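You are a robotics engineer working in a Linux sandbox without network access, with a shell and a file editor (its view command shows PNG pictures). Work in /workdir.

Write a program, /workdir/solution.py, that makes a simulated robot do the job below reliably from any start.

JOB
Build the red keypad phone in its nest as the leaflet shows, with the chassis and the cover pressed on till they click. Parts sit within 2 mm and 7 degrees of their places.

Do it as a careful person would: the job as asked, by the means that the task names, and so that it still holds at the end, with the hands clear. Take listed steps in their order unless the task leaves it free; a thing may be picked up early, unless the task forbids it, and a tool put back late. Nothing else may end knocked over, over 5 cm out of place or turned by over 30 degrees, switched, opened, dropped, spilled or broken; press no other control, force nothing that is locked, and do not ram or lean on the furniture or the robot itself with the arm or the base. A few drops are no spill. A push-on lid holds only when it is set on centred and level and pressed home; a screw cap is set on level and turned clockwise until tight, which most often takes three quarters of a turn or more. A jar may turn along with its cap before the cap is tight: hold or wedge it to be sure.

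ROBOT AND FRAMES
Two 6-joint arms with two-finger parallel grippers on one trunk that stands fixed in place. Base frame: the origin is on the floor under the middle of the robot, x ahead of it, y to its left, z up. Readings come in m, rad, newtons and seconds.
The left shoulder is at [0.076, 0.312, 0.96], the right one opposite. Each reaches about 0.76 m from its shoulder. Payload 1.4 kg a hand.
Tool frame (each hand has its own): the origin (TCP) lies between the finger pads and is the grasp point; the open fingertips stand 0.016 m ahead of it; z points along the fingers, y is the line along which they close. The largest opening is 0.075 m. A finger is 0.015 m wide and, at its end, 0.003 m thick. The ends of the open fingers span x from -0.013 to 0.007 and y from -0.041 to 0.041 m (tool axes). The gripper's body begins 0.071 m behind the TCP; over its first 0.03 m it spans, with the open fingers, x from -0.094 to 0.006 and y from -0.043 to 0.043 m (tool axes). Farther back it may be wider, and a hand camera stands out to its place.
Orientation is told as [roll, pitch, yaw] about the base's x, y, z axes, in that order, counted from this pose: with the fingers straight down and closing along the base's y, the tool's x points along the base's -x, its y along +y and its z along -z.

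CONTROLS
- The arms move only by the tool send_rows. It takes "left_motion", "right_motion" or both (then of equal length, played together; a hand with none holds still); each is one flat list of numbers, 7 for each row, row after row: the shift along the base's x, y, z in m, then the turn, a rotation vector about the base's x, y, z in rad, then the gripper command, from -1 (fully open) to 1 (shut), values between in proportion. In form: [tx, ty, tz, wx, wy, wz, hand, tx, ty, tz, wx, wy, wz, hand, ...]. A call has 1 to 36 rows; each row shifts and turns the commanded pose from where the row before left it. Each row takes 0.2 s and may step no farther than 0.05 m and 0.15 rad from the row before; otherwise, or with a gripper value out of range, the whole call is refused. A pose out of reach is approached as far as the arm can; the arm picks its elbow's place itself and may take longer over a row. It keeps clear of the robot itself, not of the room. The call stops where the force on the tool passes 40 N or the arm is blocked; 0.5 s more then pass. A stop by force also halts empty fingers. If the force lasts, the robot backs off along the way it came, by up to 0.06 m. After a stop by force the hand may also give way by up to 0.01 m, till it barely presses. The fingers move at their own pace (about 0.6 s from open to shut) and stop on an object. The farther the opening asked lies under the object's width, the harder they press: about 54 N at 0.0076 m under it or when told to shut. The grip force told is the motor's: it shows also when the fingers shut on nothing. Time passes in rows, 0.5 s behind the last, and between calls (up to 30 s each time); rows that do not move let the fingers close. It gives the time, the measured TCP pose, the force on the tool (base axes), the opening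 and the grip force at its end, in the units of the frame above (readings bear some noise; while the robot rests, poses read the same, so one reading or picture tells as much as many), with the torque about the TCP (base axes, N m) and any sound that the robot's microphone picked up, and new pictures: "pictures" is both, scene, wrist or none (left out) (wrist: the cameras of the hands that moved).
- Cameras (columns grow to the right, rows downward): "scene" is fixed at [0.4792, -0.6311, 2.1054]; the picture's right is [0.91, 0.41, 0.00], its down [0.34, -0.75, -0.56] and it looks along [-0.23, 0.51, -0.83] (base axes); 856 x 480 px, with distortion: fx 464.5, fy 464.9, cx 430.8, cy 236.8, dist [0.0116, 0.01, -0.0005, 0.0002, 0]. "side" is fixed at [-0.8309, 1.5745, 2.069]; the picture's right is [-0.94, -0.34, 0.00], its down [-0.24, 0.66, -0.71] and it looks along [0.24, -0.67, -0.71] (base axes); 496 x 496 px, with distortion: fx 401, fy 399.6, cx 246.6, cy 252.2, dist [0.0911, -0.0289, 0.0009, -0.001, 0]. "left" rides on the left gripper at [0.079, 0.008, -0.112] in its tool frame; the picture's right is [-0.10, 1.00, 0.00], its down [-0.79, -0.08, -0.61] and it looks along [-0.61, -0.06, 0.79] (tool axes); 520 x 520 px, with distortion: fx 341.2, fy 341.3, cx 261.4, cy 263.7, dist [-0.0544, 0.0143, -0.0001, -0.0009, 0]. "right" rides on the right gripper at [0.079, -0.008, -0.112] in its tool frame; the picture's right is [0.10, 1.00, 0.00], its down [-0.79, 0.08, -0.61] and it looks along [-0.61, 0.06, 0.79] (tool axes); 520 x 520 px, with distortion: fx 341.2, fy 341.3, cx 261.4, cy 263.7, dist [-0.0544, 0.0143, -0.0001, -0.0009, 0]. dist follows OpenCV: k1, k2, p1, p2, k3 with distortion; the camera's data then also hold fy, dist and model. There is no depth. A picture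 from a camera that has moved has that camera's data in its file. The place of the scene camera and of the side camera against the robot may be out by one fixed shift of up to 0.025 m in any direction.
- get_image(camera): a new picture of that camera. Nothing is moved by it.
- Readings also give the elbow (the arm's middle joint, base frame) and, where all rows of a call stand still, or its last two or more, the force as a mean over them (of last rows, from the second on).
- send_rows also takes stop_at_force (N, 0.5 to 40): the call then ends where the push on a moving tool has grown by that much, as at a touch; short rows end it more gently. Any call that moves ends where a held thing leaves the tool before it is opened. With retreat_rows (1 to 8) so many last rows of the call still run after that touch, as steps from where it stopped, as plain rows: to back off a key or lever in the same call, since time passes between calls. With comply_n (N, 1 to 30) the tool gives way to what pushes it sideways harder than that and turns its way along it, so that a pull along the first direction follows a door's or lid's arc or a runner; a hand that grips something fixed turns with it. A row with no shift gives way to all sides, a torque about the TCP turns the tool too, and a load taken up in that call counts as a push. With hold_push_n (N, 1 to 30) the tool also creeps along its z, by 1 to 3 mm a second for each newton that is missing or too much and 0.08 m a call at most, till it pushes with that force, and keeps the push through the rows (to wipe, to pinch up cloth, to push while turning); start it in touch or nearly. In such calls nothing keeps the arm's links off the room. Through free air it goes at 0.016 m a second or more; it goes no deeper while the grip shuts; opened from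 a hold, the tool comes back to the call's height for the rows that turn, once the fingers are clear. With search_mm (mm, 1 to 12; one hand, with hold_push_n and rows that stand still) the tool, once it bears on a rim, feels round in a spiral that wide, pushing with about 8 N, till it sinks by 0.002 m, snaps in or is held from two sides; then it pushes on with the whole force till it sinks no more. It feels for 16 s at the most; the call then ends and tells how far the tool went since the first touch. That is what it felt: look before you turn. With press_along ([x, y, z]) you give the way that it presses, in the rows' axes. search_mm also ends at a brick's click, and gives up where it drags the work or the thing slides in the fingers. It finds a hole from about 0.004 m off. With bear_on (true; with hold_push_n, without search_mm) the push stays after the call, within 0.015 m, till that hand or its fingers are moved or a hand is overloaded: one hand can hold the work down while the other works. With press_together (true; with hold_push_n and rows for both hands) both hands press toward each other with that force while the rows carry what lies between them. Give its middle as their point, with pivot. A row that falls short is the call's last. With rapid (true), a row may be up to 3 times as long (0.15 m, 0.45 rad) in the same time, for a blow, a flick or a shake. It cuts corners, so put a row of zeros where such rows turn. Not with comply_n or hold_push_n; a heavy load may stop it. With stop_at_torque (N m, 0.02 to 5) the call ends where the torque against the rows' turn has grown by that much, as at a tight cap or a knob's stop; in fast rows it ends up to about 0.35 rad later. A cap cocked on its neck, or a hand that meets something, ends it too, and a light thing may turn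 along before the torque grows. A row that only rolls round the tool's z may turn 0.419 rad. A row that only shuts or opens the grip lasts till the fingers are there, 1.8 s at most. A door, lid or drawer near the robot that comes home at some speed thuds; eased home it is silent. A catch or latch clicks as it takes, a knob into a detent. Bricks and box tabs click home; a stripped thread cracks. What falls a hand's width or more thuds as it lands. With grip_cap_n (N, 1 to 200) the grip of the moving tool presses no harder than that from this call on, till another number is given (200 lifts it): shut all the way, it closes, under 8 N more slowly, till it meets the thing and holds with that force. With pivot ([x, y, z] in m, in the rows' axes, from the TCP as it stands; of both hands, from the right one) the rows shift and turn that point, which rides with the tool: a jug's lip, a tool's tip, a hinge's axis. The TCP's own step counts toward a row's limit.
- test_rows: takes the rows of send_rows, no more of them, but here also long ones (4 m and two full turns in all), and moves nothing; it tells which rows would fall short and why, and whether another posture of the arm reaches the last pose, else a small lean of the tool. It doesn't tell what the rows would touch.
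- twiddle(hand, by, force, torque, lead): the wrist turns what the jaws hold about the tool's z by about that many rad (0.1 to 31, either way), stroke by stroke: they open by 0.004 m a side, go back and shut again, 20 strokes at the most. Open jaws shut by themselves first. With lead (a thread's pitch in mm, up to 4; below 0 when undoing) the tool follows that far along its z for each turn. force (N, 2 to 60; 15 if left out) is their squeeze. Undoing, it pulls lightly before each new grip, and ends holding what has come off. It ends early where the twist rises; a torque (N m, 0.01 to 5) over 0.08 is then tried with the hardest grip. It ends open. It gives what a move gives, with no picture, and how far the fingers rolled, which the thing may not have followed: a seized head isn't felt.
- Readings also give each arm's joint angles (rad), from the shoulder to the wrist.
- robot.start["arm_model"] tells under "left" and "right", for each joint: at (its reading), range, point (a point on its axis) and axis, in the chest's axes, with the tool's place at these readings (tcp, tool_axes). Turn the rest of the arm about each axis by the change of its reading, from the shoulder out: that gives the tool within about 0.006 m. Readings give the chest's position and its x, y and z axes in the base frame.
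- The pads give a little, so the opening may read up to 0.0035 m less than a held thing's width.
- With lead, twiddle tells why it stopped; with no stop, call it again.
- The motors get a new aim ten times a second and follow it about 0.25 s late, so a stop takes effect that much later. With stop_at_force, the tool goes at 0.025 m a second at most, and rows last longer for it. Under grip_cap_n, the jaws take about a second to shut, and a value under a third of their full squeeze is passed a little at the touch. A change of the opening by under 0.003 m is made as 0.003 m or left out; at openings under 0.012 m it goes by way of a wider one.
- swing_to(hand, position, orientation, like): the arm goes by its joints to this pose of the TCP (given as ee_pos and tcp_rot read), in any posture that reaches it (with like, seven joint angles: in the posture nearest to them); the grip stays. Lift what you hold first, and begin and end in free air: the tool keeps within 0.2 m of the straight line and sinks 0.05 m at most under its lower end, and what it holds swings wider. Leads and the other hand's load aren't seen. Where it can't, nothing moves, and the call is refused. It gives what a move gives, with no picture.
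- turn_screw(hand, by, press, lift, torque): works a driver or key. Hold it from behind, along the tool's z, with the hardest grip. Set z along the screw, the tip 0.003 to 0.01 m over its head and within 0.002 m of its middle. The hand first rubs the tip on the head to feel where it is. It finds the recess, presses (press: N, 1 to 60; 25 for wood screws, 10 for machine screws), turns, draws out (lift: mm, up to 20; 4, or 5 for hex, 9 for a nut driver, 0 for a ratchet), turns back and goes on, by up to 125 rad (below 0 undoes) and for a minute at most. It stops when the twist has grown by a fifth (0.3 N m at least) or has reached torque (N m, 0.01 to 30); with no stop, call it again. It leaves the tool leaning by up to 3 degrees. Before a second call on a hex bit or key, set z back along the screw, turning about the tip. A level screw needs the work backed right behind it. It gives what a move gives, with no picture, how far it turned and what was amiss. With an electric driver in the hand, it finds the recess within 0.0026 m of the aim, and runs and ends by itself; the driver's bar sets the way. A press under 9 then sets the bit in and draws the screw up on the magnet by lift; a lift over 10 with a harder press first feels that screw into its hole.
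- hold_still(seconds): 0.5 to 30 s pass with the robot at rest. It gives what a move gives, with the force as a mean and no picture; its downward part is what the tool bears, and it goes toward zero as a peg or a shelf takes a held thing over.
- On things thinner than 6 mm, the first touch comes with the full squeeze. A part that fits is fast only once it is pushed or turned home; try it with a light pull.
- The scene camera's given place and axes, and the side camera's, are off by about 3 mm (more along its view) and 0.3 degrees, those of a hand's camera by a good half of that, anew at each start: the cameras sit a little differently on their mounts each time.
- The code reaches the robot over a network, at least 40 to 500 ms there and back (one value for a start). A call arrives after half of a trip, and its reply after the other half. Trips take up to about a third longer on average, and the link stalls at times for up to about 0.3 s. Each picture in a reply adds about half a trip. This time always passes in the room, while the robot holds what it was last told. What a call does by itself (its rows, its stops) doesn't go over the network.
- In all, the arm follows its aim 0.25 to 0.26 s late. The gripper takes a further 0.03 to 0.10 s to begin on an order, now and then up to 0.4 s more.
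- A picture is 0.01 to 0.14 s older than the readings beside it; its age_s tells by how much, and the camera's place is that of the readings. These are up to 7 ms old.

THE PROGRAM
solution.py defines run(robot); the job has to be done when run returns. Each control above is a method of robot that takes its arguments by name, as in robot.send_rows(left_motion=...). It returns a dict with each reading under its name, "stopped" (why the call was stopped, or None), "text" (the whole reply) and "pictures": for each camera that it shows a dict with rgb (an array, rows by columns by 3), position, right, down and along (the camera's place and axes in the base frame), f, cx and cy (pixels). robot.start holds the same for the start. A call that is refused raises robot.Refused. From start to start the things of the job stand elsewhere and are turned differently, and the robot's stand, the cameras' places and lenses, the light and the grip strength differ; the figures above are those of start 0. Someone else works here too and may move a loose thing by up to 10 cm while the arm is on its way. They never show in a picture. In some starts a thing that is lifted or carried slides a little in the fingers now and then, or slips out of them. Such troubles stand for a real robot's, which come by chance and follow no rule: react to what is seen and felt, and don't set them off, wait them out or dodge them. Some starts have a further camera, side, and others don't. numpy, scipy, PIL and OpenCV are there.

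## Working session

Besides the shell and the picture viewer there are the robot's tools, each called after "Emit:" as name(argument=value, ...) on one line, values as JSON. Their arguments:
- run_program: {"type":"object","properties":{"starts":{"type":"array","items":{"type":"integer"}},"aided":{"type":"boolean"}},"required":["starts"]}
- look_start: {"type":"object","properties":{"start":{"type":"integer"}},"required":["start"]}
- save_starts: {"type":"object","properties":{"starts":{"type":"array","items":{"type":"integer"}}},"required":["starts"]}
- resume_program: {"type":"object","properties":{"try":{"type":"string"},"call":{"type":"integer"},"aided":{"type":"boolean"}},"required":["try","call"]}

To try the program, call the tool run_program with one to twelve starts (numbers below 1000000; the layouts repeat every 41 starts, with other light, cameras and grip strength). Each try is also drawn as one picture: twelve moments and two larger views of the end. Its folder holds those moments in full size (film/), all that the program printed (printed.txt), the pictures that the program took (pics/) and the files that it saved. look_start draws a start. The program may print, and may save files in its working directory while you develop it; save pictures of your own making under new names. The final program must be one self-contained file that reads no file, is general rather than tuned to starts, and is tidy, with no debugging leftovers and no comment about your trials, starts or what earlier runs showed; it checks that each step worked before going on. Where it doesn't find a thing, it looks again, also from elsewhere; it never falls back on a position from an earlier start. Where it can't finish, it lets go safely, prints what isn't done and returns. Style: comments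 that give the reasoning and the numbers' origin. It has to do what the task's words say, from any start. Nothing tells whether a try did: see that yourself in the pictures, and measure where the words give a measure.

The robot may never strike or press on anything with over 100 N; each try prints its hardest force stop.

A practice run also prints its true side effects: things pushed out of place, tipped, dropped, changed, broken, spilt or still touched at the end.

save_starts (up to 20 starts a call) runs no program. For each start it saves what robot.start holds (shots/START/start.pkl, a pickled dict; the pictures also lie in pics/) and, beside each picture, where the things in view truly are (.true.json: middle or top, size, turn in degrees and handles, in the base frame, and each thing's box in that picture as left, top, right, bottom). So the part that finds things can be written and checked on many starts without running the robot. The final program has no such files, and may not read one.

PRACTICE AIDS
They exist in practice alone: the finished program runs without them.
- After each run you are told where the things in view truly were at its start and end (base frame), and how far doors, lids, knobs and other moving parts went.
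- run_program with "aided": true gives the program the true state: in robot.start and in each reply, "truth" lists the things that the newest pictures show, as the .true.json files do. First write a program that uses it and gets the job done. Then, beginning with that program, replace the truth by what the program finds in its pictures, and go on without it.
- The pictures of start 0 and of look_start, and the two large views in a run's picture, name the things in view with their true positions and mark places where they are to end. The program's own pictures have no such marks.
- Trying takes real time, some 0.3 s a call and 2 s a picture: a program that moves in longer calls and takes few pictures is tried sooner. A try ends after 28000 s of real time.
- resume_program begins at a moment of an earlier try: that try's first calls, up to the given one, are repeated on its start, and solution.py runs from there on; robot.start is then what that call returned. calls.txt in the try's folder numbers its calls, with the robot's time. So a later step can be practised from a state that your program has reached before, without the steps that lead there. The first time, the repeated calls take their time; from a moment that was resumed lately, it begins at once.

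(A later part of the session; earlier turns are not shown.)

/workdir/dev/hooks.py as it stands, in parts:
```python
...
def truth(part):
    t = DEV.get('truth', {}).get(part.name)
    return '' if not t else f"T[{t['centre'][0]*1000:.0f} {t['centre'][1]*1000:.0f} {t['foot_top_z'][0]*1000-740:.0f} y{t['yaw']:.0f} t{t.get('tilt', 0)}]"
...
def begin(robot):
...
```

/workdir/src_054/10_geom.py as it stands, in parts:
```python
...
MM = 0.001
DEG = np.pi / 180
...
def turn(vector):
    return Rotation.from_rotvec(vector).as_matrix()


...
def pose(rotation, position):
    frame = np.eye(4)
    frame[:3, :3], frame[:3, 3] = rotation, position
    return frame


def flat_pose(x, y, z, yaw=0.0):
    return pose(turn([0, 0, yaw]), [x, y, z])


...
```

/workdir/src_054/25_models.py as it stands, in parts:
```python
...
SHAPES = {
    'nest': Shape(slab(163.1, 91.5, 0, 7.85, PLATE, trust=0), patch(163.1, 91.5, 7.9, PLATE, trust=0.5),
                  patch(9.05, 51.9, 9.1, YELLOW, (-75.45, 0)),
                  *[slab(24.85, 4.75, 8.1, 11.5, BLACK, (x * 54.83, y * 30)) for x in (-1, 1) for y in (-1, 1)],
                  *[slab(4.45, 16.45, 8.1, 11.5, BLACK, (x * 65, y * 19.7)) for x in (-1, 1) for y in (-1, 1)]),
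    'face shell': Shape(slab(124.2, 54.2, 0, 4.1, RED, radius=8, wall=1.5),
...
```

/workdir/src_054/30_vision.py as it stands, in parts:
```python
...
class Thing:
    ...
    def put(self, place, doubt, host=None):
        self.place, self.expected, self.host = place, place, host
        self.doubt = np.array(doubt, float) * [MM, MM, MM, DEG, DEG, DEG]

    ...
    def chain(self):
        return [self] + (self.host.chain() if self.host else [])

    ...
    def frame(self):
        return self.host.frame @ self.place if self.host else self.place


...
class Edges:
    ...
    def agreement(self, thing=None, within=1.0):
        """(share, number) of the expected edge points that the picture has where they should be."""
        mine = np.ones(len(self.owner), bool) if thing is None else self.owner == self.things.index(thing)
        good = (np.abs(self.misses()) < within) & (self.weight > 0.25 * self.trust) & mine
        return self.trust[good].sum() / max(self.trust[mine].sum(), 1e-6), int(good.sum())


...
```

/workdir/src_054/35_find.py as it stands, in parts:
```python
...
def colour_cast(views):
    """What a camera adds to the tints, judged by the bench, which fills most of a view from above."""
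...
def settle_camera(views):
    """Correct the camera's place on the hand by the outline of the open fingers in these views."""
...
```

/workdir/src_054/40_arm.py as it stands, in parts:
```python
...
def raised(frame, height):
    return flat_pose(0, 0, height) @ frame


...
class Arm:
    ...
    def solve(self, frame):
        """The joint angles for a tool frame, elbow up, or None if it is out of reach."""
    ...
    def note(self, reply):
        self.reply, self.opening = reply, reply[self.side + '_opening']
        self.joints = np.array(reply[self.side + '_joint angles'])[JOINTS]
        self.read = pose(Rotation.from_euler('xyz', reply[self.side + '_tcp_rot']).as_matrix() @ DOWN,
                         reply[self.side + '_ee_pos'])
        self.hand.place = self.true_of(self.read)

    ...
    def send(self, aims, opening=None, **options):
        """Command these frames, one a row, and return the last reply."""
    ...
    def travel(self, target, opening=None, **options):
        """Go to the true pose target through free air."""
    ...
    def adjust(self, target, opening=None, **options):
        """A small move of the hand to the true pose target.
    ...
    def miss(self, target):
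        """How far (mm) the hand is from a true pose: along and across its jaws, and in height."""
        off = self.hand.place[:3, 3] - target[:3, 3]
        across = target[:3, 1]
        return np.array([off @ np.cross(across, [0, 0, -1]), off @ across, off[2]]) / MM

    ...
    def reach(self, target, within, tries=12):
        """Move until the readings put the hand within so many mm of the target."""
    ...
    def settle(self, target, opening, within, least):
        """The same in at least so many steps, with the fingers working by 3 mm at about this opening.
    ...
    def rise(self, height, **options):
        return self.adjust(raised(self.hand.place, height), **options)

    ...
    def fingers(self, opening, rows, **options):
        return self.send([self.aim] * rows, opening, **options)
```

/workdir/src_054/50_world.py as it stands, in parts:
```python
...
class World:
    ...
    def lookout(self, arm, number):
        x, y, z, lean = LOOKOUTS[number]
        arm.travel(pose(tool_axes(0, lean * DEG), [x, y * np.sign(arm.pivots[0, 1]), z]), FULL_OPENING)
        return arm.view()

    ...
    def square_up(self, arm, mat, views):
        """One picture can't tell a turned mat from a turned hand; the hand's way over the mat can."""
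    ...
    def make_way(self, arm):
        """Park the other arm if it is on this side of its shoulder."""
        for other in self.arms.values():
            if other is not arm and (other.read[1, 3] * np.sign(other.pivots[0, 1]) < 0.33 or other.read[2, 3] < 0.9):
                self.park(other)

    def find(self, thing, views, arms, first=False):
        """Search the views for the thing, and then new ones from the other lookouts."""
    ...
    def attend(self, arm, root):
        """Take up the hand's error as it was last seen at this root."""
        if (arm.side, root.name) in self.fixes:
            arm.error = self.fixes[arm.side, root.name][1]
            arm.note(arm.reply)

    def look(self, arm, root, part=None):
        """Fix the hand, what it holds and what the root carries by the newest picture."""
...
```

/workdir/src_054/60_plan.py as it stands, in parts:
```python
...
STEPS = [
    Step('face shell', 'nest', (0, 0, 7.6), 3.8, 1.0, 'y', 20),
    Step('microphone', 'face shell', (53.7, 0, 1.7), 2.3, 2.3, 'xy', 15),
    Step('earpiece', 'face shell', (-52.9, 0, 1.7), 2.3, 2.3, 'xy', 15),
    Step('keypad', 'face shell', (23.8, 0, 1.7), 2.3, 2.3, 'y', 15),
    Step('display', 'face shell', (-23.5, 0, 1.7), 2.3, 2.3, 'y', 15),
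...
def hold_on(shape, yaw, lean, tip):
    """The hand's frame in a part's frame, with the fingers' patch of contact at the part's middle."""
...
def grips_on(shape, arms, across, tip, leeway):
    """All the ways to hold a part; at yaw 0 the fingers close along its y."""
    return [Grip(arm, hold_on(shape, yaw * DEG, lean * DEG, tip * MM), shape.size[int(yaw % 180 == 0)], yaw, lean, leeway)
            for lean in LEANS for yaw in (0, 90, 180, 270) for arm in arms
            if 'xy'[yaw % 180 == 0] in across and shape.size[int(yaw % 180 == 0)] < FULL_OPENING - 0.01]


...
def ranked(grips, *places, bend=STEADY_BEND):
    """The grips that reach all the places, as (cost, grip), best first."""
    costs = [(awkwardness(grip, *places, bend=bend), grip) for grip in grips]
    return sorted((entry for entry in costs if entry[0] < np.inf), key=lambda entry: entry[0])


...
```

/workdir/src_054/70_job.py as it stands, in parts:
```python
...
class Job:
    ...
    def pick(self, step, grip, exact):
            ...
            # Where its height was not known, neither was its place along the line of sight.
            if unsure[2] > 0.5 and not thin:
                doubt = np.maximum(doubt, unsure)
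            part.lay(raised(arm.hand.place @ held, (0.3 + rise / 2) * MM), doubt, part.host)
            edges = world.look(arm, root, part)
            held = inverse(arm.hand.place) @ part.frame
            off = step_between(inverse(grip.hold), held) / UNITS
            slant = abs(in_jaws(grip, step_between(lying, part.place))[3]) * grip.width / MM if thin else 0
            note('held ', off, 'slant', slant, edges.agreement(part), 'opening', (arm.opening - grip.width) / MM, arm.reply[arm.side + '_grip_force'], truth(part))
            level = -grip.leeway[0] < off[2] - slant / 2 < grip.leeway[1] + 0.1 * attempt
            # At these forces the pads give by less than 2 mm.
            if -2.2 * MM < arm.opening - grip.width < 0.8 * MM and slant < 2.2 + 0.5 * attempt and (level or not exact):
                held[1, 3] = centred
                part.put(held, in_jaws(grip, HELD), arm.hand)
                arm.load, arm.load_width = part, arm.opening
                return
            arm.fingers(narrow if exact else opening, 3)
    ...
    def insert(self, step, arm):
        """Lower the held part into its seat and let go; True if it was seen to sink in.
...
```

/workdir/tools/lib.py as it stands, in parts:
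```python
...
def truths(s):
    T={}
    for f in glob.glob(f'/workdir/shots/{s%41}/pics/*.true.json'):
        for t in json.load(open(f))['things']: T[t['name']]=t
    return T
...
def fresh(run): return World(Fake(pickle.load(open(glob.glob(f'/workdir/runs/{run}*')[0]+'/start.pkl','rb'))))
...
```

```bash
cd /workdir && grep -h -E ' X |gone' runs/051*/log.txt | grep -E 'test|gone' | sed -E 's/^\[[^]]*\] X //' | sort -k2,2n -k5,5n | cut -c1-200 | awk '{$1=$1};1' | head -80; echo; for d in runs/052*; do echo $d; grep -h -E ' X |gone' $d/log.txt | sed -E 's/^\[[^]]*\] X //' | awk '{$1=$1};1' | cut -c1-170; done | head -110
```

```text
test 0 0 cap 2.50 3 bend 1.18 [-1.0 0.4 -0.1] rise 1.20 open -0.85 6.70 dt 5.20 T[528 -197 10 y-90 t12] T[532 -197 24 y-90 t11] -0.85
[112|25|250] gone T[587 -314 3 y-98 t74]
[130|25|238] gone T[574 -397 3 y-123 t0]
[139|26|287] gone T[594 -294 3 y-84 t28]
[41|11|108] gone T[606 -223 3 y-98 t39]
test 0 0 cap 5 0 bend 1.19 [ 1.1 -0.1 -0.5] rise -0.60 open -0.25 6.20 dt 3.00 T[527 -196 10 y-90 t4] T[531 -199 19 y-90 t4] -0.25
test 0 0 cap 5 3 bend 1.19 [-0.5 -1.1 -0.2] rise -0.10 open -0.25 5.80 dt 2.60 T[528 -199 10 y-90 t0] T[534 -201 25 y-90 t1] -0.25
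test 0 0 cap 14 3 bend 1.21 [ 0.7 -0.4 -0.4] rise 3.70 open -3.45 0.00 dt 4.00 T[525 -199 10 y-92 t0] T[525 -199 10 y-92 t0] -3.45
test 90 0 cap 2.50 3 bend 1.29 [ 1.1 0.8 -0.6] rise 1.40 open -0.50 3.10 dt 5.00 T[483 -221 11 y-107 t3] T[487 -222 25 y-107 t4] -0.50
test 90 10 cap 2.50 3 bend 1.16 [ 0.9 0.1 -0.5] rise 0.20 open -0.40 1.30 dt 4.10 T[524 -197 10 y-90 t4] T[532 -196 30 y-90 t5] -0.40
test 90 15 cap 2.50 3 bend 0.81 [ 0.7 0.3 -0.6] rise 0.10 open -2.80 0.10 dt 2.70 T[604 -229 10 y-98 t66] T[605 -223 3 y-98 t41] -2.80
test 90 15 cap 2.50 3 bend 0.93 [ 0.5 0.4 -0.4] rise -1.60 open -0.60 6.10 dt 3.60 T[583 -276 10 y-91 t3] T[586 -277 24 y-91 t3] -0.70
test 90 15 cap 2.50 3 bend 0.98 [0.1 0.6 0.3] rise -0.10 open -0.50 2.00 dt 4.60 T[577 -196 10 y-82 t1] T[581 -199 26 y-82 t1] -0.50
test 90 20 cap 2.50 3 bend 1.00 [-0.7 -0.3 -0.3] rise 0.10 open -0.60 6.20 dt 3.00 T[598 -236 12 y-92 t1] T[599 -238 23 y-92 t1] -0.60
test 90 25 cap 2.50 3 bend 1.03 [ 0.6 -1.3 -0.0] rise 2.80 open -0.60 6.60 dt 3.30 T[625 -271 11 y-98 t0] T[630 -272 29 y-98 t1] -0.60
test 90 0 cap 5 3 bend 1.29 [ 0.1 -0.5 -0.3] rise 0.00 open -0.80 6.00 dt 3.40 T[482 -221 10 y-106 t10] T[487 -222 26 y-106 t11] -0.80
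test 90 10 cap 5 3 bend 1.15 [-0.8 0.9 0.0] rise 1.20 open -0.80 7.20 dt 3.70 T[526 -197 11 y-90 t0] T[529 -199 20 y-90 t1] -0.80
test 90 15 cap 5 3 bend 0.91 [ 0.7 2.0 -0.2] rise -0.20 open -3.10 0.00 dt 3.10 T[596 -296 2 y-147 t69] T[593 -294 3 y-92 t30] -3.10
test 90 15 cap 5 3 bend 0.92 [-0.3 -0.1 0.4] rise -2.70 open -0.60 6.90 dt 3.20 T[584 -275 11 y-90 t5] T[587 -277 28 y-90 t5] -0.60
test 90 15 cap 5 3 bend 0.98 [-0.1 1.4 -0.2] rise 0.00 open -0.80 7.30 dt 2.80 T[579 -196 10 y-81 t0] T[583 -196 27 y-81 t1] -0.80
test 90 20 cap 5 3 bend 0.99 [-0.0 0.1 0.1] rise -1.00 open -0.60 7.20 dt 3.10 T[598 -236 11 y-93 t1] T[599 -238 19 y-93 t1] -0.60
test 90 25 cap 5 3 bend 1.04 [ 0.2 0.8 -0.0] rise -0.10 open -1.10 5.10 dt 3.80 T[625 -273 11 y-98 t16] T[629 -273 26 y-98 t17] -1.10
test 90 25 cap 5 3 bend 1.08 [-0.1 0.8 -0.3] rise -0.20 open -3.20 0.40 dt 2.20 T[574 -397 3 y-123 t0] T[574 -397 3 y-123 t0] -3.40
test 90 0 cap 14 3 bend 1.28 [ 0.4 0.3 -1.0] rise 0.50 open -1.10 13.10 dt 5.60 T[482 -220 11 y-106 t7] T[486 -222 23 y-106 t8] -1.10
test 90 10 cap 14 3 bend 1.14 [ 0.5 1.3 -0.5] rise 0.00 open -1.00 14.00 dt 4.20 T[526 -197 10 y-90 t0] T[531 -198 26 y-90 t1] -1.00
test 90 15 cap 14 3 bend 0.91 [0.4 0.9 0.2] rise 3.20 open -2.90 0.10 dt 2.90 T[588 -310 10 y-99 t0] T[588 -310 10 y-99 t0] -2.90
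test 90 15 cap 14 3 bend 0.93 [ 0.0 1.0 -0.5] rise 0.10 open -1.20 13.70 dt 3.60 T[582 -275 11 y-90 t5] T[586 -277 26 y-90 t6] -1.20
test 90 15 cap 14 3 bend 0.99 [ 0.9 1.5 -0.0] rise -0.80 open -1.10 14.90 dt 3.90 T[576 -197 10 y-82 t2] T[582 -196 24 y-83 t3] -1.10
test 90 20 cap 14 3 bend 1.00 [-0.2 1.2 -0.2] rise -1.00 open -1.30 16.00 dt 3.80 T[596 -237 10 y-93 t3] T[600 -237 25 y-93 t3] -1.30
test 90 25 cap 14 3 bend 1.05 [ 0.3 -0.1 -0.9] rise -0.20 open -1.10 8.50 dt 4.40 T[625 -272 10 y-97 t6] T[630 -274 30 y-97 t6] -1.10
test 180 0 cap 2.50 3 bend 1.40 [-1.3 1.1 -0.4] rise -0.50 open -0.55 6.20 dt 3.20 T[483 -217 10 y-105 t7] T[485 -219 19 y-105 t7] -0.55
test 180 0 cap 5 0 bend 1.40 [-1.4 0.1 -0.5] rise 2.50 open -0.25 6.70 dt 4.60 T[484 -219 10 y-105 t2] T[489 -221 26 y-106 t2] -0.25
test 180 0 cap 5 3 bend 1.39 [ 1.2 -0.8 -0.5] rise -0.10 open -0.25 6.50 dt 3.20 T[485 -216 10 y-104 t1] T[488 -216 20 y-105 t2] -0.25
test 180 0 cap 14 3 bend 1.37 [-0.8 0.8 -0.1] rise 1.30 open -0.55 13.80 dt 4.00 T[488 -218 10 y-104 t4] T[493 -221 24 y-104 t3] -0.55

runs/052_start121
90 25 short 3 -2.50 14 bend 1.04 [ 1.2 -0.1 -1.1] rise -0.40 open -1.30 14.10 T[625 -270 10 y-97 t7]
90 25 short 0.80 0 200 bend 1.06 [0.6 0.5 0.4] rise -0.30 open -1.30 0.10 T[624 -276 10 y82 t91] then -3.40 5.10 T[625 -270 10 y-98 t41]
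90 25 short 0.80 -2 200 bend 1.04 [0.5 0.8 0.7] rise 0.10 open -1.00 12.30 T[625 -268 10 y-98 t5] then -1.00 12.40 T[625 -268 10 y-98 t5]
90 25 short 1.40 0 200 bend 1.04 [ 0.4 0.2 -0.7] rise -0.10 open -3.20 3.70 T[620 -269 10 y-109 t63] then -3.70 18.80 T[620 -269 10 y-108 t63]
90 25 short 3 -2.50 14 bend 1.09 [ 0.1 -1.1 1.2] rise 0.20 open -1.60 12.70 T[620 -270 9 y-94 t18]
90 25 short 0.80 0 200 bend 1.09 [-0.9 -1.6 -0.4] rise 0.80 open -0.60 0.30 T[620 -270 10 y-95 t15] then -1.40 11.10 T[620 -270 10 y-95 t15]
90 25 short 0.80 -2 200 bend 1.09 [ 0.2 1.2 -1.0] rise -0.70 open -0.30 1.30 T[621 -269 9 y-96 t6] then -1.10 11.40 T[621 -270 10 y-96 t6]
90 25 short 1.40 0 200 bend 1.08 [-0.7 -0.9 0.1] rise -0.20 open -1.10 0.10 T[621 -271 10 y-97 t22] then -2.10 11.60 T[621 -270 10 y-97 t22]
90 25 short 3 -2.50 14 bend 1.09 [ 0.5 0.3 -1.0] rise 0.00 open -1.10 14.80 T[621 -271 10 y-96 t5]
90 25 short 0.80 0 200 bend 1.08 [-0.5 -0.1 -0.2] rise 2.60 open -0.50 3.60 T[622 -271 13 y-96 t3] then -1.00 13.20 T[623 -271 12 y-96 t3]
90 25 short 0.80 -2 200 bend 1.07 [-0.3 -0.2 -0.7] rise 0.00 open -0.50 3.50 T[622 -271 11 y-97 t1] then -1.00 13.60 T[622 -270 11 y-97 t2]
90 25 short 1.40 0 200 bend 1.08 [ 0.8 -0.7 -0.8] rise -0.70 open -1.40 50.10 T[622 -271 11 y-97 t3] then -1.10 18.40 T[622 -271 11 y-97 t3]
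runs/052_start133
90 20 short 0.80 0 200 bend 1.00 [-0.1 -0.1 -0.1] rise -0.50 open -0.30 1.70 T[598 -236 10 y-92 t5] then -1.30 13.30 T[598 -236 10 y-92 t5]
90 20 short 0.80 -2 200 bend 0.99 [-1.0 -1.4 0.3] rise -0.30 open -0.60 3.00 T[596 -237 10 y-92 t14] then -1.30 13.90 T[596 -236 10 y-92 t14]
90 20 short 1.40 0 200 bend 1.01 [ 1.2 0.2 -0.4] rise 2.60 open -0.60 3.20 T[597 -236 11 y-93 t6] then -1.30 14.40 T[598 -236 13 y-93 t6]
90 20 short 3 -2.50 14 bend 1.01 [-1.3 -0.0 -1.0] rise -0.80 open -1.30 16.00 T[597 -237 11 y-94 t6]
90 20 short 0.80 0 200 bend 1.00 [-0.3 -0.3 1.5] rise -1.90 open -0.90 2.60 T[597 -237 9 y-95 t14] then -1.60 13.70 T[597 -237 9 y-95 t14]
90 20 short 0.80 -2 200 bend 1.00 [ 0.6 -1.5 -0.2] rise 0.00 open -0.30 0.50 T[596 -237 9 y85 t170] then -1.30 12.90 T[597 -236 9 y84 t169]
90 20 short 1.40 0 200 bend 1.00 [ 0.8 -1.0 -0.9] rise 1.60 open -0.90 3.40 T[596 -237 14 y84 t167] then -1.30 14.90 T[596 -236 14 y84 t168]
90 20 short 3 -2.50 14 bend 1.02 [0.2 0.1 1.0] rise -2.60 open -0.90 13.20 T[597 -236 10 y85 t179]
90 20 short 0.80 0 200 bend 1.02 [-0.2 -0.1 0.3] rise 0.00 open -0.60 2.80 T[596 -236 10 y85 t175] then -1.30 13.20 T[596 -236 10 y85 t175]
90 20 short 0.80 -2 200 bend 1.01 [-0.1 0.3 1.2] rise -0.20 open -0.90 2.30 T[597 -236 10 y85 t167] then -1.60 14.40 T[597 -236 10 y85 t167]
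90 20 short 1.40 0 200 bend 1.01 [-0.1 -0.4 0.1] rise 0.20 open -0.90 3.00 T[597 -236 10 y86 t165] then -1.60 15.20 T[597 -236 10 y86 t165]
90 20 short 3 -2.50 14 bend 1.02 [ 1.1 0.5 -0.4] rise -0.60 open -0.90 16.30 T[595 -236 11 y86 t180]
runs/052_start144
90 15 short 0.80 -2 200 bend 0.98 [-0.2 1.5 0.7] rise 0.10 open -1.10 0.00 T[572 -199 9 y95 t140] then -3.20 4.40 T[572 -198 10 y99 t135]
90 15 short 1.40 0 200 bend 0.94 [-0.3 0.1 0.2] rise 0.00 open -1.40 58.90 T[573 -200 10 y100 t178] then -1.10 14.30 T[573 -200 10 y101 t178]
90 15 short 3 -2.50 14 bend 0.93 [-0.1 -1.2 -0.7] rise -0.20 open -1.10 15.60 T[573 -200 10 y100 t180]
90 15 short 0.80 0 200 bend 0.93 [0.1 0.1 0.4] rise 0.90 open -0.50 3.70 T[574 -200 10 y100 t180] then -1.10 13.90 T[574 -200 10 y100 t180]
90 15 short 0.80 -2 200 bend 0.92 [-0.1 -0.9 -0.2] rise 0.10 open -0.50 3.00 T[573 -200 11 y102 t173] then -1.10 13.50 T[573 -200 11 y102 t173]
90 15 short 1.40 0 200 bend 0.93 [ 0.8 -0.9 -0.7] rise -0.30 open -1.10 0.00 T[572 -201 9 y103 t151] then -3.20 12.10 T[558 -206 3 y176 t180]
[86|19|140] gone T[558 -206 3 y176 t180]
runs/052_start151
90 15 short 0.80 0 200 bend 0.91 [-0.2 -1.5 -0.6] rise 1.20 open -1.00 0.30 T[584 -297 10 y-101 t22] then -1.70 12.00 T[584 -297 10 y-101 t19]
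90 15 short 0.80 -2 200 bend 0.92 [ 0.3 0.8 -0.1] rise 0.00 open -0.60 0.10 T[584 -297 10 y-101 t18] then -1.90 11.10 T[584 -297 9 y-102 t23]
90 15 short 1.40 0 200 bend 0.90 [-0.1 -0.3 0.1] rise 2.10 open -0.60 6.60 T[585 -297 13 y-104 t5] then -1.20 15.50 T[585 -297 13 y-104 t5]
90 15 short 3 -2.50 14 bend 0.90 [-0.5 0.1 0.6] rise -0.70 open -1.20 14.90 T[585 -297 10 y-104 t5]
90 15 short 0.80 0 200 bend 0.92 [ 0.8 -0.3 -0.3] rise 0.00 open -0.40 3.40 T[585 -297 11 y-104 t5] then -1.20 13.50 T[585 -297 11 y-104 t5]
90 15 short 0.80 -2 200 bend 0.90 [0.0 0.1 0.4] rise 0.10 open -0.40 3.90 T[585 -297 10 y-105 t0] then -1.00 14.20 T[585 -297 10 y-105 t0]
90 15 short 1.40 0 200 bend 0.90 [ 0.5 -0.3 0.1] rise 1.70 open -1.50 54.60 T[585 -297 10 y-105 t2] then -1.00 14.70 T[585 -297 10 y-105 t2]
90 15 short 3 -2.50 14 bend 0.91 [ 0.5 0.1 -0.7] rise -0.90 open -1.00 15.70 T[586 -297 10 y-106 t1]
90 15 short 0.80 0 200 bend 0.89 [-0.0 -0.5 0.3] rise 0.00 open -0.40 3.00 T[585 -299 10 y-104 t5] then -1.00 14.00 T[585 -298 10 y-104 t5]
90 15 short 0.80 -2 200 bend 0.89 [-0.1 -0.9 0.2] rise 0.10 open -0.60 2.00 T[585 -298 11 y-106 t15] then -1.30 13.30 T[585 -298 11 y-106 t15]
90 15 short 1.40 0 200 bend 0.91 [-0.1 -1.1 -1.1] rise 1.10 open -0.40 5.10 T[585 -298 12 y-106 t3] then -1.00 14.90 T[585 -298 14 y-106 t3]
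90 15 short 3 -2.50 14 bend 0.90 [ 0.3 -0.7 -0.6] rise 0.00 open -1.00 15.80 T[585 -299 10 y-107 t1]
runs/052_start156
90 15 short 3 -2.50 14 bend 0.92 [-0.6 -0.8 -1.1] rise -0.80 open -1.00 13.80 T[584 -275 10 y-90 t7]
90 15 short 0.80 0 200 bend 0.93 [ 0.2 -0.4 -0.8] rise 0.00 open -0.60 3.20 T[584 -275 12 y-91 t2] then -1.00 13.40 T[584 -275 12 y-91 t2]
90 15 short 0.80 -2 200 bend 0.93 [0.4 0.5 1.0] rise 0.30 open -0.60 2.30 T[584 -275 10 y-91 t8] then -1.30 12.10 T[584 -275 10 y-91 t8]
90 15 short 1.40 0 200 bend 0.92 [-0.5 -0.3 -0.7] rise 0.00 open -1.90 50.90 T[584 -274 11 y-92 t14] then -1.50 18.20 T[584 -274 11 y-92 t14]
90 15 short 3 -2.50 14 bend 0.92 [-0.3 -0.5 0.5] rise 0.40 open -0.90 12.30 T[584 -274 11 y-93 t5]
90 15 short 0.80 0 200 bend 0.92 [-0.3 -0.3 0.4] rise 0.10 open -0.60 1.40 T[584 -275 10 y-94 t14] then -1.40 11.90 T[584 -275 10 y-94 t14]
90 15 short 0.80 -2 200 bend 0.93 [-0.5 0.2 0.7] rise -0.10 open -1.00 12.70 T[583 -275 11 y-94 t4] then -1.00 12.90 T[583 -275 11 y-94 t4]
90 15 short 1.40 0 200 bend 0.93 [-0.7 0.0 0.9] rise 0.10 open -1.80 51.30 T[583 -275 10 y-95 t12] then -1.50 18.90 T[583 -275 10 y-95 t12]
90 15 short 3 -2.50 14 bend 0.93 [ 0.3 0.3 -0.8] rise -0.70 open -0.80 14.70 T[583 -275 10 y-97 t1]
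90 15 short 0.80 0 200 bend 0.94 [ 0.7 -0.1 -0.9] rise 0.00 open -0.40 2.40 T[583 -275 10 y-98 t4] then -1.00 13.30 T[583 -275 10 y-98 t4]
90 15 short 0.80 -2 200 bend 0.93 [-1.0 -0.2 -0.8] rise -1.10 open -0.60 2.70 T[583 -275 10 y-98 t7] then -1.00 12.80 T[582 -275 11 y-98 t7]
90 15 short 1.40 0 200 bend 0.95 [ 0.4 -0.5 -1.0] rise -0.20 open -2.10 54.20 T[582 -275 9 y-100 t19] then -1.80 17.90 T[582 -275 9 y-99 t19]
runs/052_start159
90 20 short 3 -2.50 14 bend 1.05 [ 0.8 0.8 -1.0] rise -0.60 open -0.90 14.70 T[605 -231 10 y-98 t4]
90 20 short 0.80 0 200 bend 1.04 [ 1.2 0.1 -0.4] rise 0.10 open -0.70 2.20 T[605 -231 10 y-99 t10] then -1.40 12.50 T[605 -231 10 y-99 t10]
90 20 short 0.80 -2 200 bend 1.04 [-0.2 0.0 -0.0] rise 0.50 open -0.50 4.70 T[605 -231 11 y-99 t0] then -0.90 12.60 T[605 -231 11 y-99 t0]
90 20 short 1.40 0 200 bend 1.03 [ 1.0 0.6 -1.1] rise 4.30 open -1.40 49.90 T[607 -231 15 y-99 t5] then -1.20 18.00 T[608 -231 15 y-99 t5]
90 20 short 3 -2.50 14 bend 1.02 [-0.5 -0.5 0.1] rise -0.20 open -0.90 15.10 T[608 -232 10 y-101 t3]
90 20 short 0.80 0 200 bend 1.01 [ 0.5 -0.4 -0.9] rise 0.20 open -0.70 1.30 T[607 -232 9 y-102 t17] then -1.60 11.30 T[607 -232 9 y-102 t17]
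90 20 short 0.80 -2 200 bend 1.01 [-0.6 1.0 0.6] rise -0.80 open 0.00 2.60 T[607 -231 10 y-102 t16] then -0.90 11.00 T[607 -231 10 y-101 t16]
90 20 short 1.40 0 200 bend 1.02 [-0.4 -1.0 -0.6] rise 0.10 open -1.60 11.90 T[607 -232 9 y-101 t17] then -1.60 11.70 T[607 -232 9 y-101 t17]
90 20 short 3 -2.50 14 bend 1.01 [0.2 0.6 0.6] rise 2.40 open -1.40 13.60 T[607 -231 12 y-101 t9]
90 20 short 0.80 0 200 bend 1.00 [-0.7 0.6 0.2] rise 0.80 open -1.20 10.70 T[608 -231 10 y-102 t5] then -1.20 10.80 T[608 -231 10 y-102 t5]
90 20 short 0.80 -2 200 bend 1.01 [ 0.6 -0.2 -0.3] rise 1.00 open -0.50 3.50 T[608 -232 11 y-102 t4] then -0.90 13.20 T[609 -232 11 y-102 t5]
90 20 short 1.40 0 200 bend 1.00 [-0.6 0.7 0.2] rise -0.10 open -0.90 0.40 T[608 -232 10 y-102 t36] then -3.20 18.60 T[609 -232 10 y-102 t42]
runs/052_start160
90 25 short 0.80 -2 200 bend 1.07 [ 1.2 -1.6 -0.6] rise -0.60 open -0.90 0.10 T[610 -411 10 y-84 t59] then -3.20 4.10 T[610 -410 10 y-83 t69]
90 25 short 1.40 0 200 bend 1.06 [-0.1 0.7 0.3] rise -0.30 open -1.50 55.00 T[609 -408 10 y-84 t2] then -0.90 14.20 T[609 -408 10 y-84 t2]
90 25 short 3 -2.50 14 bend 1.06 [-0.3 -0.5 0.9] rise 1.60 open -1.50 15.20 T[609 -408 12 y-85 t17]
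90 25 short 0.80 0 200 bend 1.05 [-0.4 -0.3 -0.2] rise 2.00 open -0.40 1.90 T[610 -408 12 y-85 t3] then -0.90 13.90 T[610 -408 11 y-85 t3]
90 25 short 0.80 -2 200 bend 1.07 [-0.5 1.3 0.7] rise -2.70 open -0.90 0.10 T[610 -407 9 y95 t153] then -3.20 4.60 T[607 -405 10 y-96 t75]
90 25 short 1.40 0 200 bend 1.09 [-0.2 -3.3 2.0] rise 0.40 open -1.50 59.20 T[607 -407 10 y-86 t0] then -0.90 15.30 T[607 -407 10 y-86 t1]
90 25 short 3 -2.50 14 bend 1.08 [-0.0 0.2 -0.5] rise 0.00 open -0.90 14.40 T[607 -407 10 y-86 t4]
90 25 short 0.80 0 200 bend 1.09 [0.8 0.4 0.6] rise 2.30 open -0.60 3.70 T[609 -407 13 y-86 t3] then -0.90 14.20 T[608 -406 12 y-86 t3]
90 25 short 0.80 -2 200 bend 1.08 [ 0.1 0.7 -0.3] rise 0.10 open -0.80 1.90 T[609 -406 11 y-87 t14] then -1.30 13.70 T[609 -406 11 y-87 t14]
90 25 short 1.40 0 200 bend 1.09 [ 0.7 0.8 -1.2] rise -0.20 open -0.90 3.50 T[610 -406 9 y-87 t16] then -1.50 13.60 T[611 -406 12 y-87 t16]
90 25 short 3 -2.50 14 bend 1.06 [-0.4 0.4 -0.5] rise 0.50 open -1.10 15.20 T[611 -407 12 y-87 t5]
90 25 short 0.80 0 200 bend 1.05 [0.4 0.7 0.5] rise 4.00 open -1.10 0.10 T[611 -408 10 y-86 t0] then -4.20 0.00 T[611 -408 10 y-86 t0]
runs/052_start89
90 15 short 0.80 0 200 bend 0.91 [-0.2 -1.3 -0.3] rise 0.00 open -0.90 0.90 T[587 -309 10 y-98 t19] then -1.60 11.00 T[587 -309 10 y-98 t19]
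90 15 short 0.80 -2 200 bend 0.93 [ 1.3 0.3 -0.6] rise 1.80 open -0.50 1.90 T[588 -309 11 y-99 t6] then -1.20 11.20 T[588 -309 11 y-99 t6]
90 15 short 1.40 0 200 bend 0.92 [ 0.1 -0.5 0.3] rise 0.00 open -1.90 47.60 T[588 -309 11 y-99 t16] then -1.60 17.20 T[588 -309 11 y-99 t16]
90 15 short 3 -2.50 14 bend 0.92 [ 0.4 -0.8 -0.5] rise 0.40 open -0.90 14.80 T[588 -309 13 y-100 t1]
90 15 short 0.80 0 200 bend 0.91 [-0.1 -0.9 -0.3] rise 0.00 open -0.50 1.70 T[588 -309 12 y-100 t8] then -1.20 10.70 T[588 -309 12 y-100 t8]
90 15 short 0.80 -2 200 bend 0.92 [ 0.5 0.3 -0.6] rise 0.00 open -0.50 2.40 T[588 -309 10 y-101 t11] then -1.20 11.80 T[588 -309 10 y-101 t11]
90 15 short 1.40 0 200 bend 0.90 [-0.2 0.2 0.6] rise 0.10 open -1.20 0.10 T[590 -309 9 y-101 t24] then -2.30 9.60 T[590 -309 9 y-102 t27]
90 15 short 3 -2.50 14 bend 0.89 [-0.4 0.8 -0.6] rise -1.50 open -1.20 11.50 T[590 -308 10 y-102 t8]
90 15 short 0.80 0 200 bend 0.90 [ 1.9 0.6 -0.5] rise 0.20 open -0.90 1.90 T[591 -308 11 y-102 t16] then -1.60 11.60 T[591 -308 11 y-102 t16]
90 15 short 0.80 -2 200 bend 0.87 [-1.0 0.3 -0.4] rise -0.20 open -1.60 50.30 T[590 -308 11 y-103 t3] then -1.20 16.50 T[590 -308 10 y-103 t3]
90 15 short 1.40 0 200 bend 0.87 [ 0.3 0.2 -1.0] rise 1.20 open -1.60 48.00 T[591 -308 12 y-103 t7] then -1.20 17.10 T[591 -308 12 y-103 t7]
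90 15 short 3 -2.50 14 bend 0.89 [-0.4 0.6 -0.3] rise -1.30 open -1.20 12.60 T[591 -308 10 y-104 t16]
```

```bash
cd /workdir && cat > /tmp/reach.py <<'E'
import sys; sys.path.insert(0,'/workdir/tools')
from lib import *
W=fresh('054_start162'); arm=W.arms['right']; sh=SHAPES['test card']
for s in range(41):
    T=truths(s)
    if 'test card' not in T: print(s,'?'); continue
    t=T['test card']; c=t['centre']; yaw=T['right mat']['yaw'] if 'right mat' in T else t['yaw']
    yaw=t['yaw']; yaw=(yaw+180)%180-180
    place=flat_pose(c[0],c[1],0.75,yaw*DEG)
    out=[]
    for roll in (0,4,8,12,16):
        best=(-1,None)
        for gy in (0,180):
            for lean in (0,10,-10,20,-20,30):
                h=place@hold_on(sh,gy*DEG,lean*DEG,-4.5*MM)
                for sg in (1,-1):
                    ax=np.cross(h[:3,1],[0,0,1]); R=turn(ax*sg*roll*DEG)
                    f=pose(R@h[:3,:3],place[:3,3]+R@(h[:3,3]-place[:3,3]))
                    j=arm.solve(f)
                    if j is not None and min((j-arm.limits[:,0]).min(),(arm.limits[:,1]-j).min())>0.07:
                        sc=j[2]-abs(lean)*0.004
                        if sc>best[0]: best=(sc,f'{j[2]:.2f}({gy},{lean})')
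        out.append(best[1] or '-')
    if c[0]>0.54: print(s,np.round(c[:2],3),round(yaw),*out)
E
python /tmp/reach.py
```

```text
0 [ 0.6  -0.24] -84 - 0.49(0,10) 0.80(0,0) 1.01(0,0) 1.17(0,0)
1 [ 0.57 -0.17] -77 0.55(0,0) 0.85(0,0) 1.05(0,0) 1.20(0,0) 1.34(0,0)
7 [ 0.59 -0.31] -98 0.65(0,0) 0.91(0,0) 1.09(0,0) 1.24(0,0) 1.38(0,0)
10 [ 0.6  -0.23] -92 0.33(180,30) 0.72(0,0) 0.95(0,0) 1.13(0,0) 1.27(0,0)
13 [ 0.54 -0.29] -87 1.12(180,0) 1.27(180,0) 1.40(180,0) 1.52(180,0) 1.63(180,0)
16 [ 0.55 -0.25] -86 1.06(0,0) 1.21(0,0) 1.35(0,0) 1.47(0,0) 1.59(0,0)
21 [ 0.58 -0.2 ] -81 0.58(0,0) 0.86(0,0) 1.06(0,0) 1.21(0,0) 1.35(0,0)
23 [ 0.55 -0.41] -85 1.17(180,-20) 1.27(180,-10) 1.39(180,-10) 1.51(180,-10) 1.61(180,-10)
28 [ 0.58 -0.3 ] -101 0.82(0,-10) 0.98(0,0) 1.15(0,0) 1.29(0,0) 1.42(0,0)
30 [ 0.56 -0.2 ] -89 0.96(0,0) 1.13(0,0) 1.28(0,0) 1.41(0,0) 1.52(0,0)
33 [ 0.58 -0.27] -90 0.64(0,0) 0.90(0,0) 1.09(0,0) 1.24(0,0) 1.37(0,0)
36 [ 0.6  -0.23] -98 0.58(0,-20) 0.84(0,-20) 1.00(0,-10) 1.16(0,-10) 1.29(0,-10)
37 [ 0.61 -0.41] -85 - 0.71(180,-20) 0.89(180,-10) 1.07(180,-10) 1.21(180,-10)
38 [ 0.55 -0.39] -85 1.17(180,-10) 1.30(180,-10) 1.43(180,-10) 1.50(180,0) 1.61(180,0)
39 [ 0.62 -0.27] -97 - - 0.67(0,-10) 0.89(0,0) 1.07(0,0)
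```

```bash
cd /workdir && cat > dev/exp20.py <<'E'
def run(robot):
    job, index = begin(robot)
    W = job.world
    arm = W.arms['right']
    W.make_way(arm)
    mine = [W.lookout(arm, number) for number in range(3)]
    settle_camera(mine); arm.cast = colour_cast(mine)
    for view in mine: view.cast = arm.cast
    W.find(W['right mat'], [(arm, view) for view in mine[:2]], [arm], first=True)
    W.square_up(arm, W['right mat'], mine)
    seed = int(abs(W['right mat'].frame[0, 3]) * 1e5) % 12
    step = STEPS[12]; part = W[step.part]; root = part.chain()[-1]
    def trial(grip, roll, methods):
        W.attend(arm, root)
        arm.travel(raised(part.frame @ grip.hold, 0.025), grip.width + 0.012); W.look(arm, root, part)
        arm.adjust(raised(part.frame @ grip.hold, part.shape.high[0, 2] + 0.006)); W.look(arm, root, part)
        narrow = grip.width + 7 * MM
        for method in methods:
            goal = lambda: part.frame @ grip.hold
            arm.reach(goal(), (2, 1.2, 2), 4)
            for least in (2, 2):
                arm.settle(goal(), narrow, (2, 1.0, 1.0), least); e = W.look(arm, root, part)
                if (np.abs(arm.miss(goal())) < (2.5, 2, 1.5)).all(): break
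            if e.agreement(part)[0] < 0.5: note('gone', truth(part)); return False
            z, lying, m = arm.hand.place[2, 3], part.place, arm.miss(goal())
            out = [grip.yaw, grip.lean, 'roll', roll, method, 'bend', arm.joints[2], m]
            if method.startswith('two'):
                arm.fingers(grip.width + 0.6 * MM, 2, grip_cap_n=14)
                out += ['first', (arm.hand.place[2, 3] - z) / MM, (arm.opening - grip.width) / MM, truth(part)]
                z = arm.hand.place[2, 3]
            if method.endswith('rise'):
                arm.send([raised(arm.aim, 0.003)], pictures='none')
            arm.fingers(grip.width - 3 * MM, 4, grip_cap_n=6 if method.endswith('soft') else 14)
            out += ['rise', (arm.hand.place[2, 3] - z) / MM, 'open', (arm.opening - grip.width) / MM, arm.reply[arm.side + '_grip_force'], truth(part)]
            note('X', *out)
            arm.fingers(narrow, 3)
            part.put(lying, (1, 1, 0.1, 0.1, 0.1, 3), part.host); W.look(arm, root, part)
        arm.rise(0.02, pictures='none')
        return True
    def rot(l, k): return l[k % len(l):] + l[:k % len(l)]
    def across():
        grips = [g for _, g in ranked(grips_on(part.shape, [arm], 'xy', step.tip, (2, 2)), part.frame) if g.yaw in (90, 270)]
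        return trial(grips[0], 0, rot(['two', 'two rise', 'one rise', 'two soft'], seed) * 3)
    def rolled():
        for roll in (4, 8, 12):
            grips = [g._replace(hold=pose(turn([0, sign * roll * DEG, 0][::1] if False else [sign * roll * DEG, 0, 0]), [0, 0, 0.0005]) @ g.hold)
                     for g in grips_on(part.shape, [arm], 'y', step.tip, (2, 2)) for sign in (1, -1)]
            grips = [g for _, g in ranked(grips, part.frame) if abs(g.lean) <= 20]
            if grips: return trial(grips[0], roll, rot(['one', 'two'], seed) * 4)
        return True
    try:
        for phase in rot([across, rolled], seed // 2):
            if not phase(): break
    except Exception: note(''.join(traceback.format_exc().splitlines(True)[-3:]))
E
./build.sh "most=400, clock=300" dev/exp20.py; cat build.sh
```

```text
#!/bin/bash
# usage: build.sh "<python dict args>" [runner]
cd /workdir
{ cat src/[1-8]*.py; echo; echo "CONFIG = dict($1)"; cat dev/hooks.py; cat dev/${2:-run1}.py; } > solution.py
python -c "import ast;ast.parse(open('solution.py').read())"
cat: dev/dev/exp20.py.py: No such file or directory
```

```bash
cd /workdir && ./build.sh "most=400, clock=300" exp20 && tail -3 solution.py
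```

```text
        for phase in rot([across, rolled], seed // 2):
            if not phase(): break
    except Exception: note(''.join(traceback.format_exc().splitlines(True)[-3:]))
```

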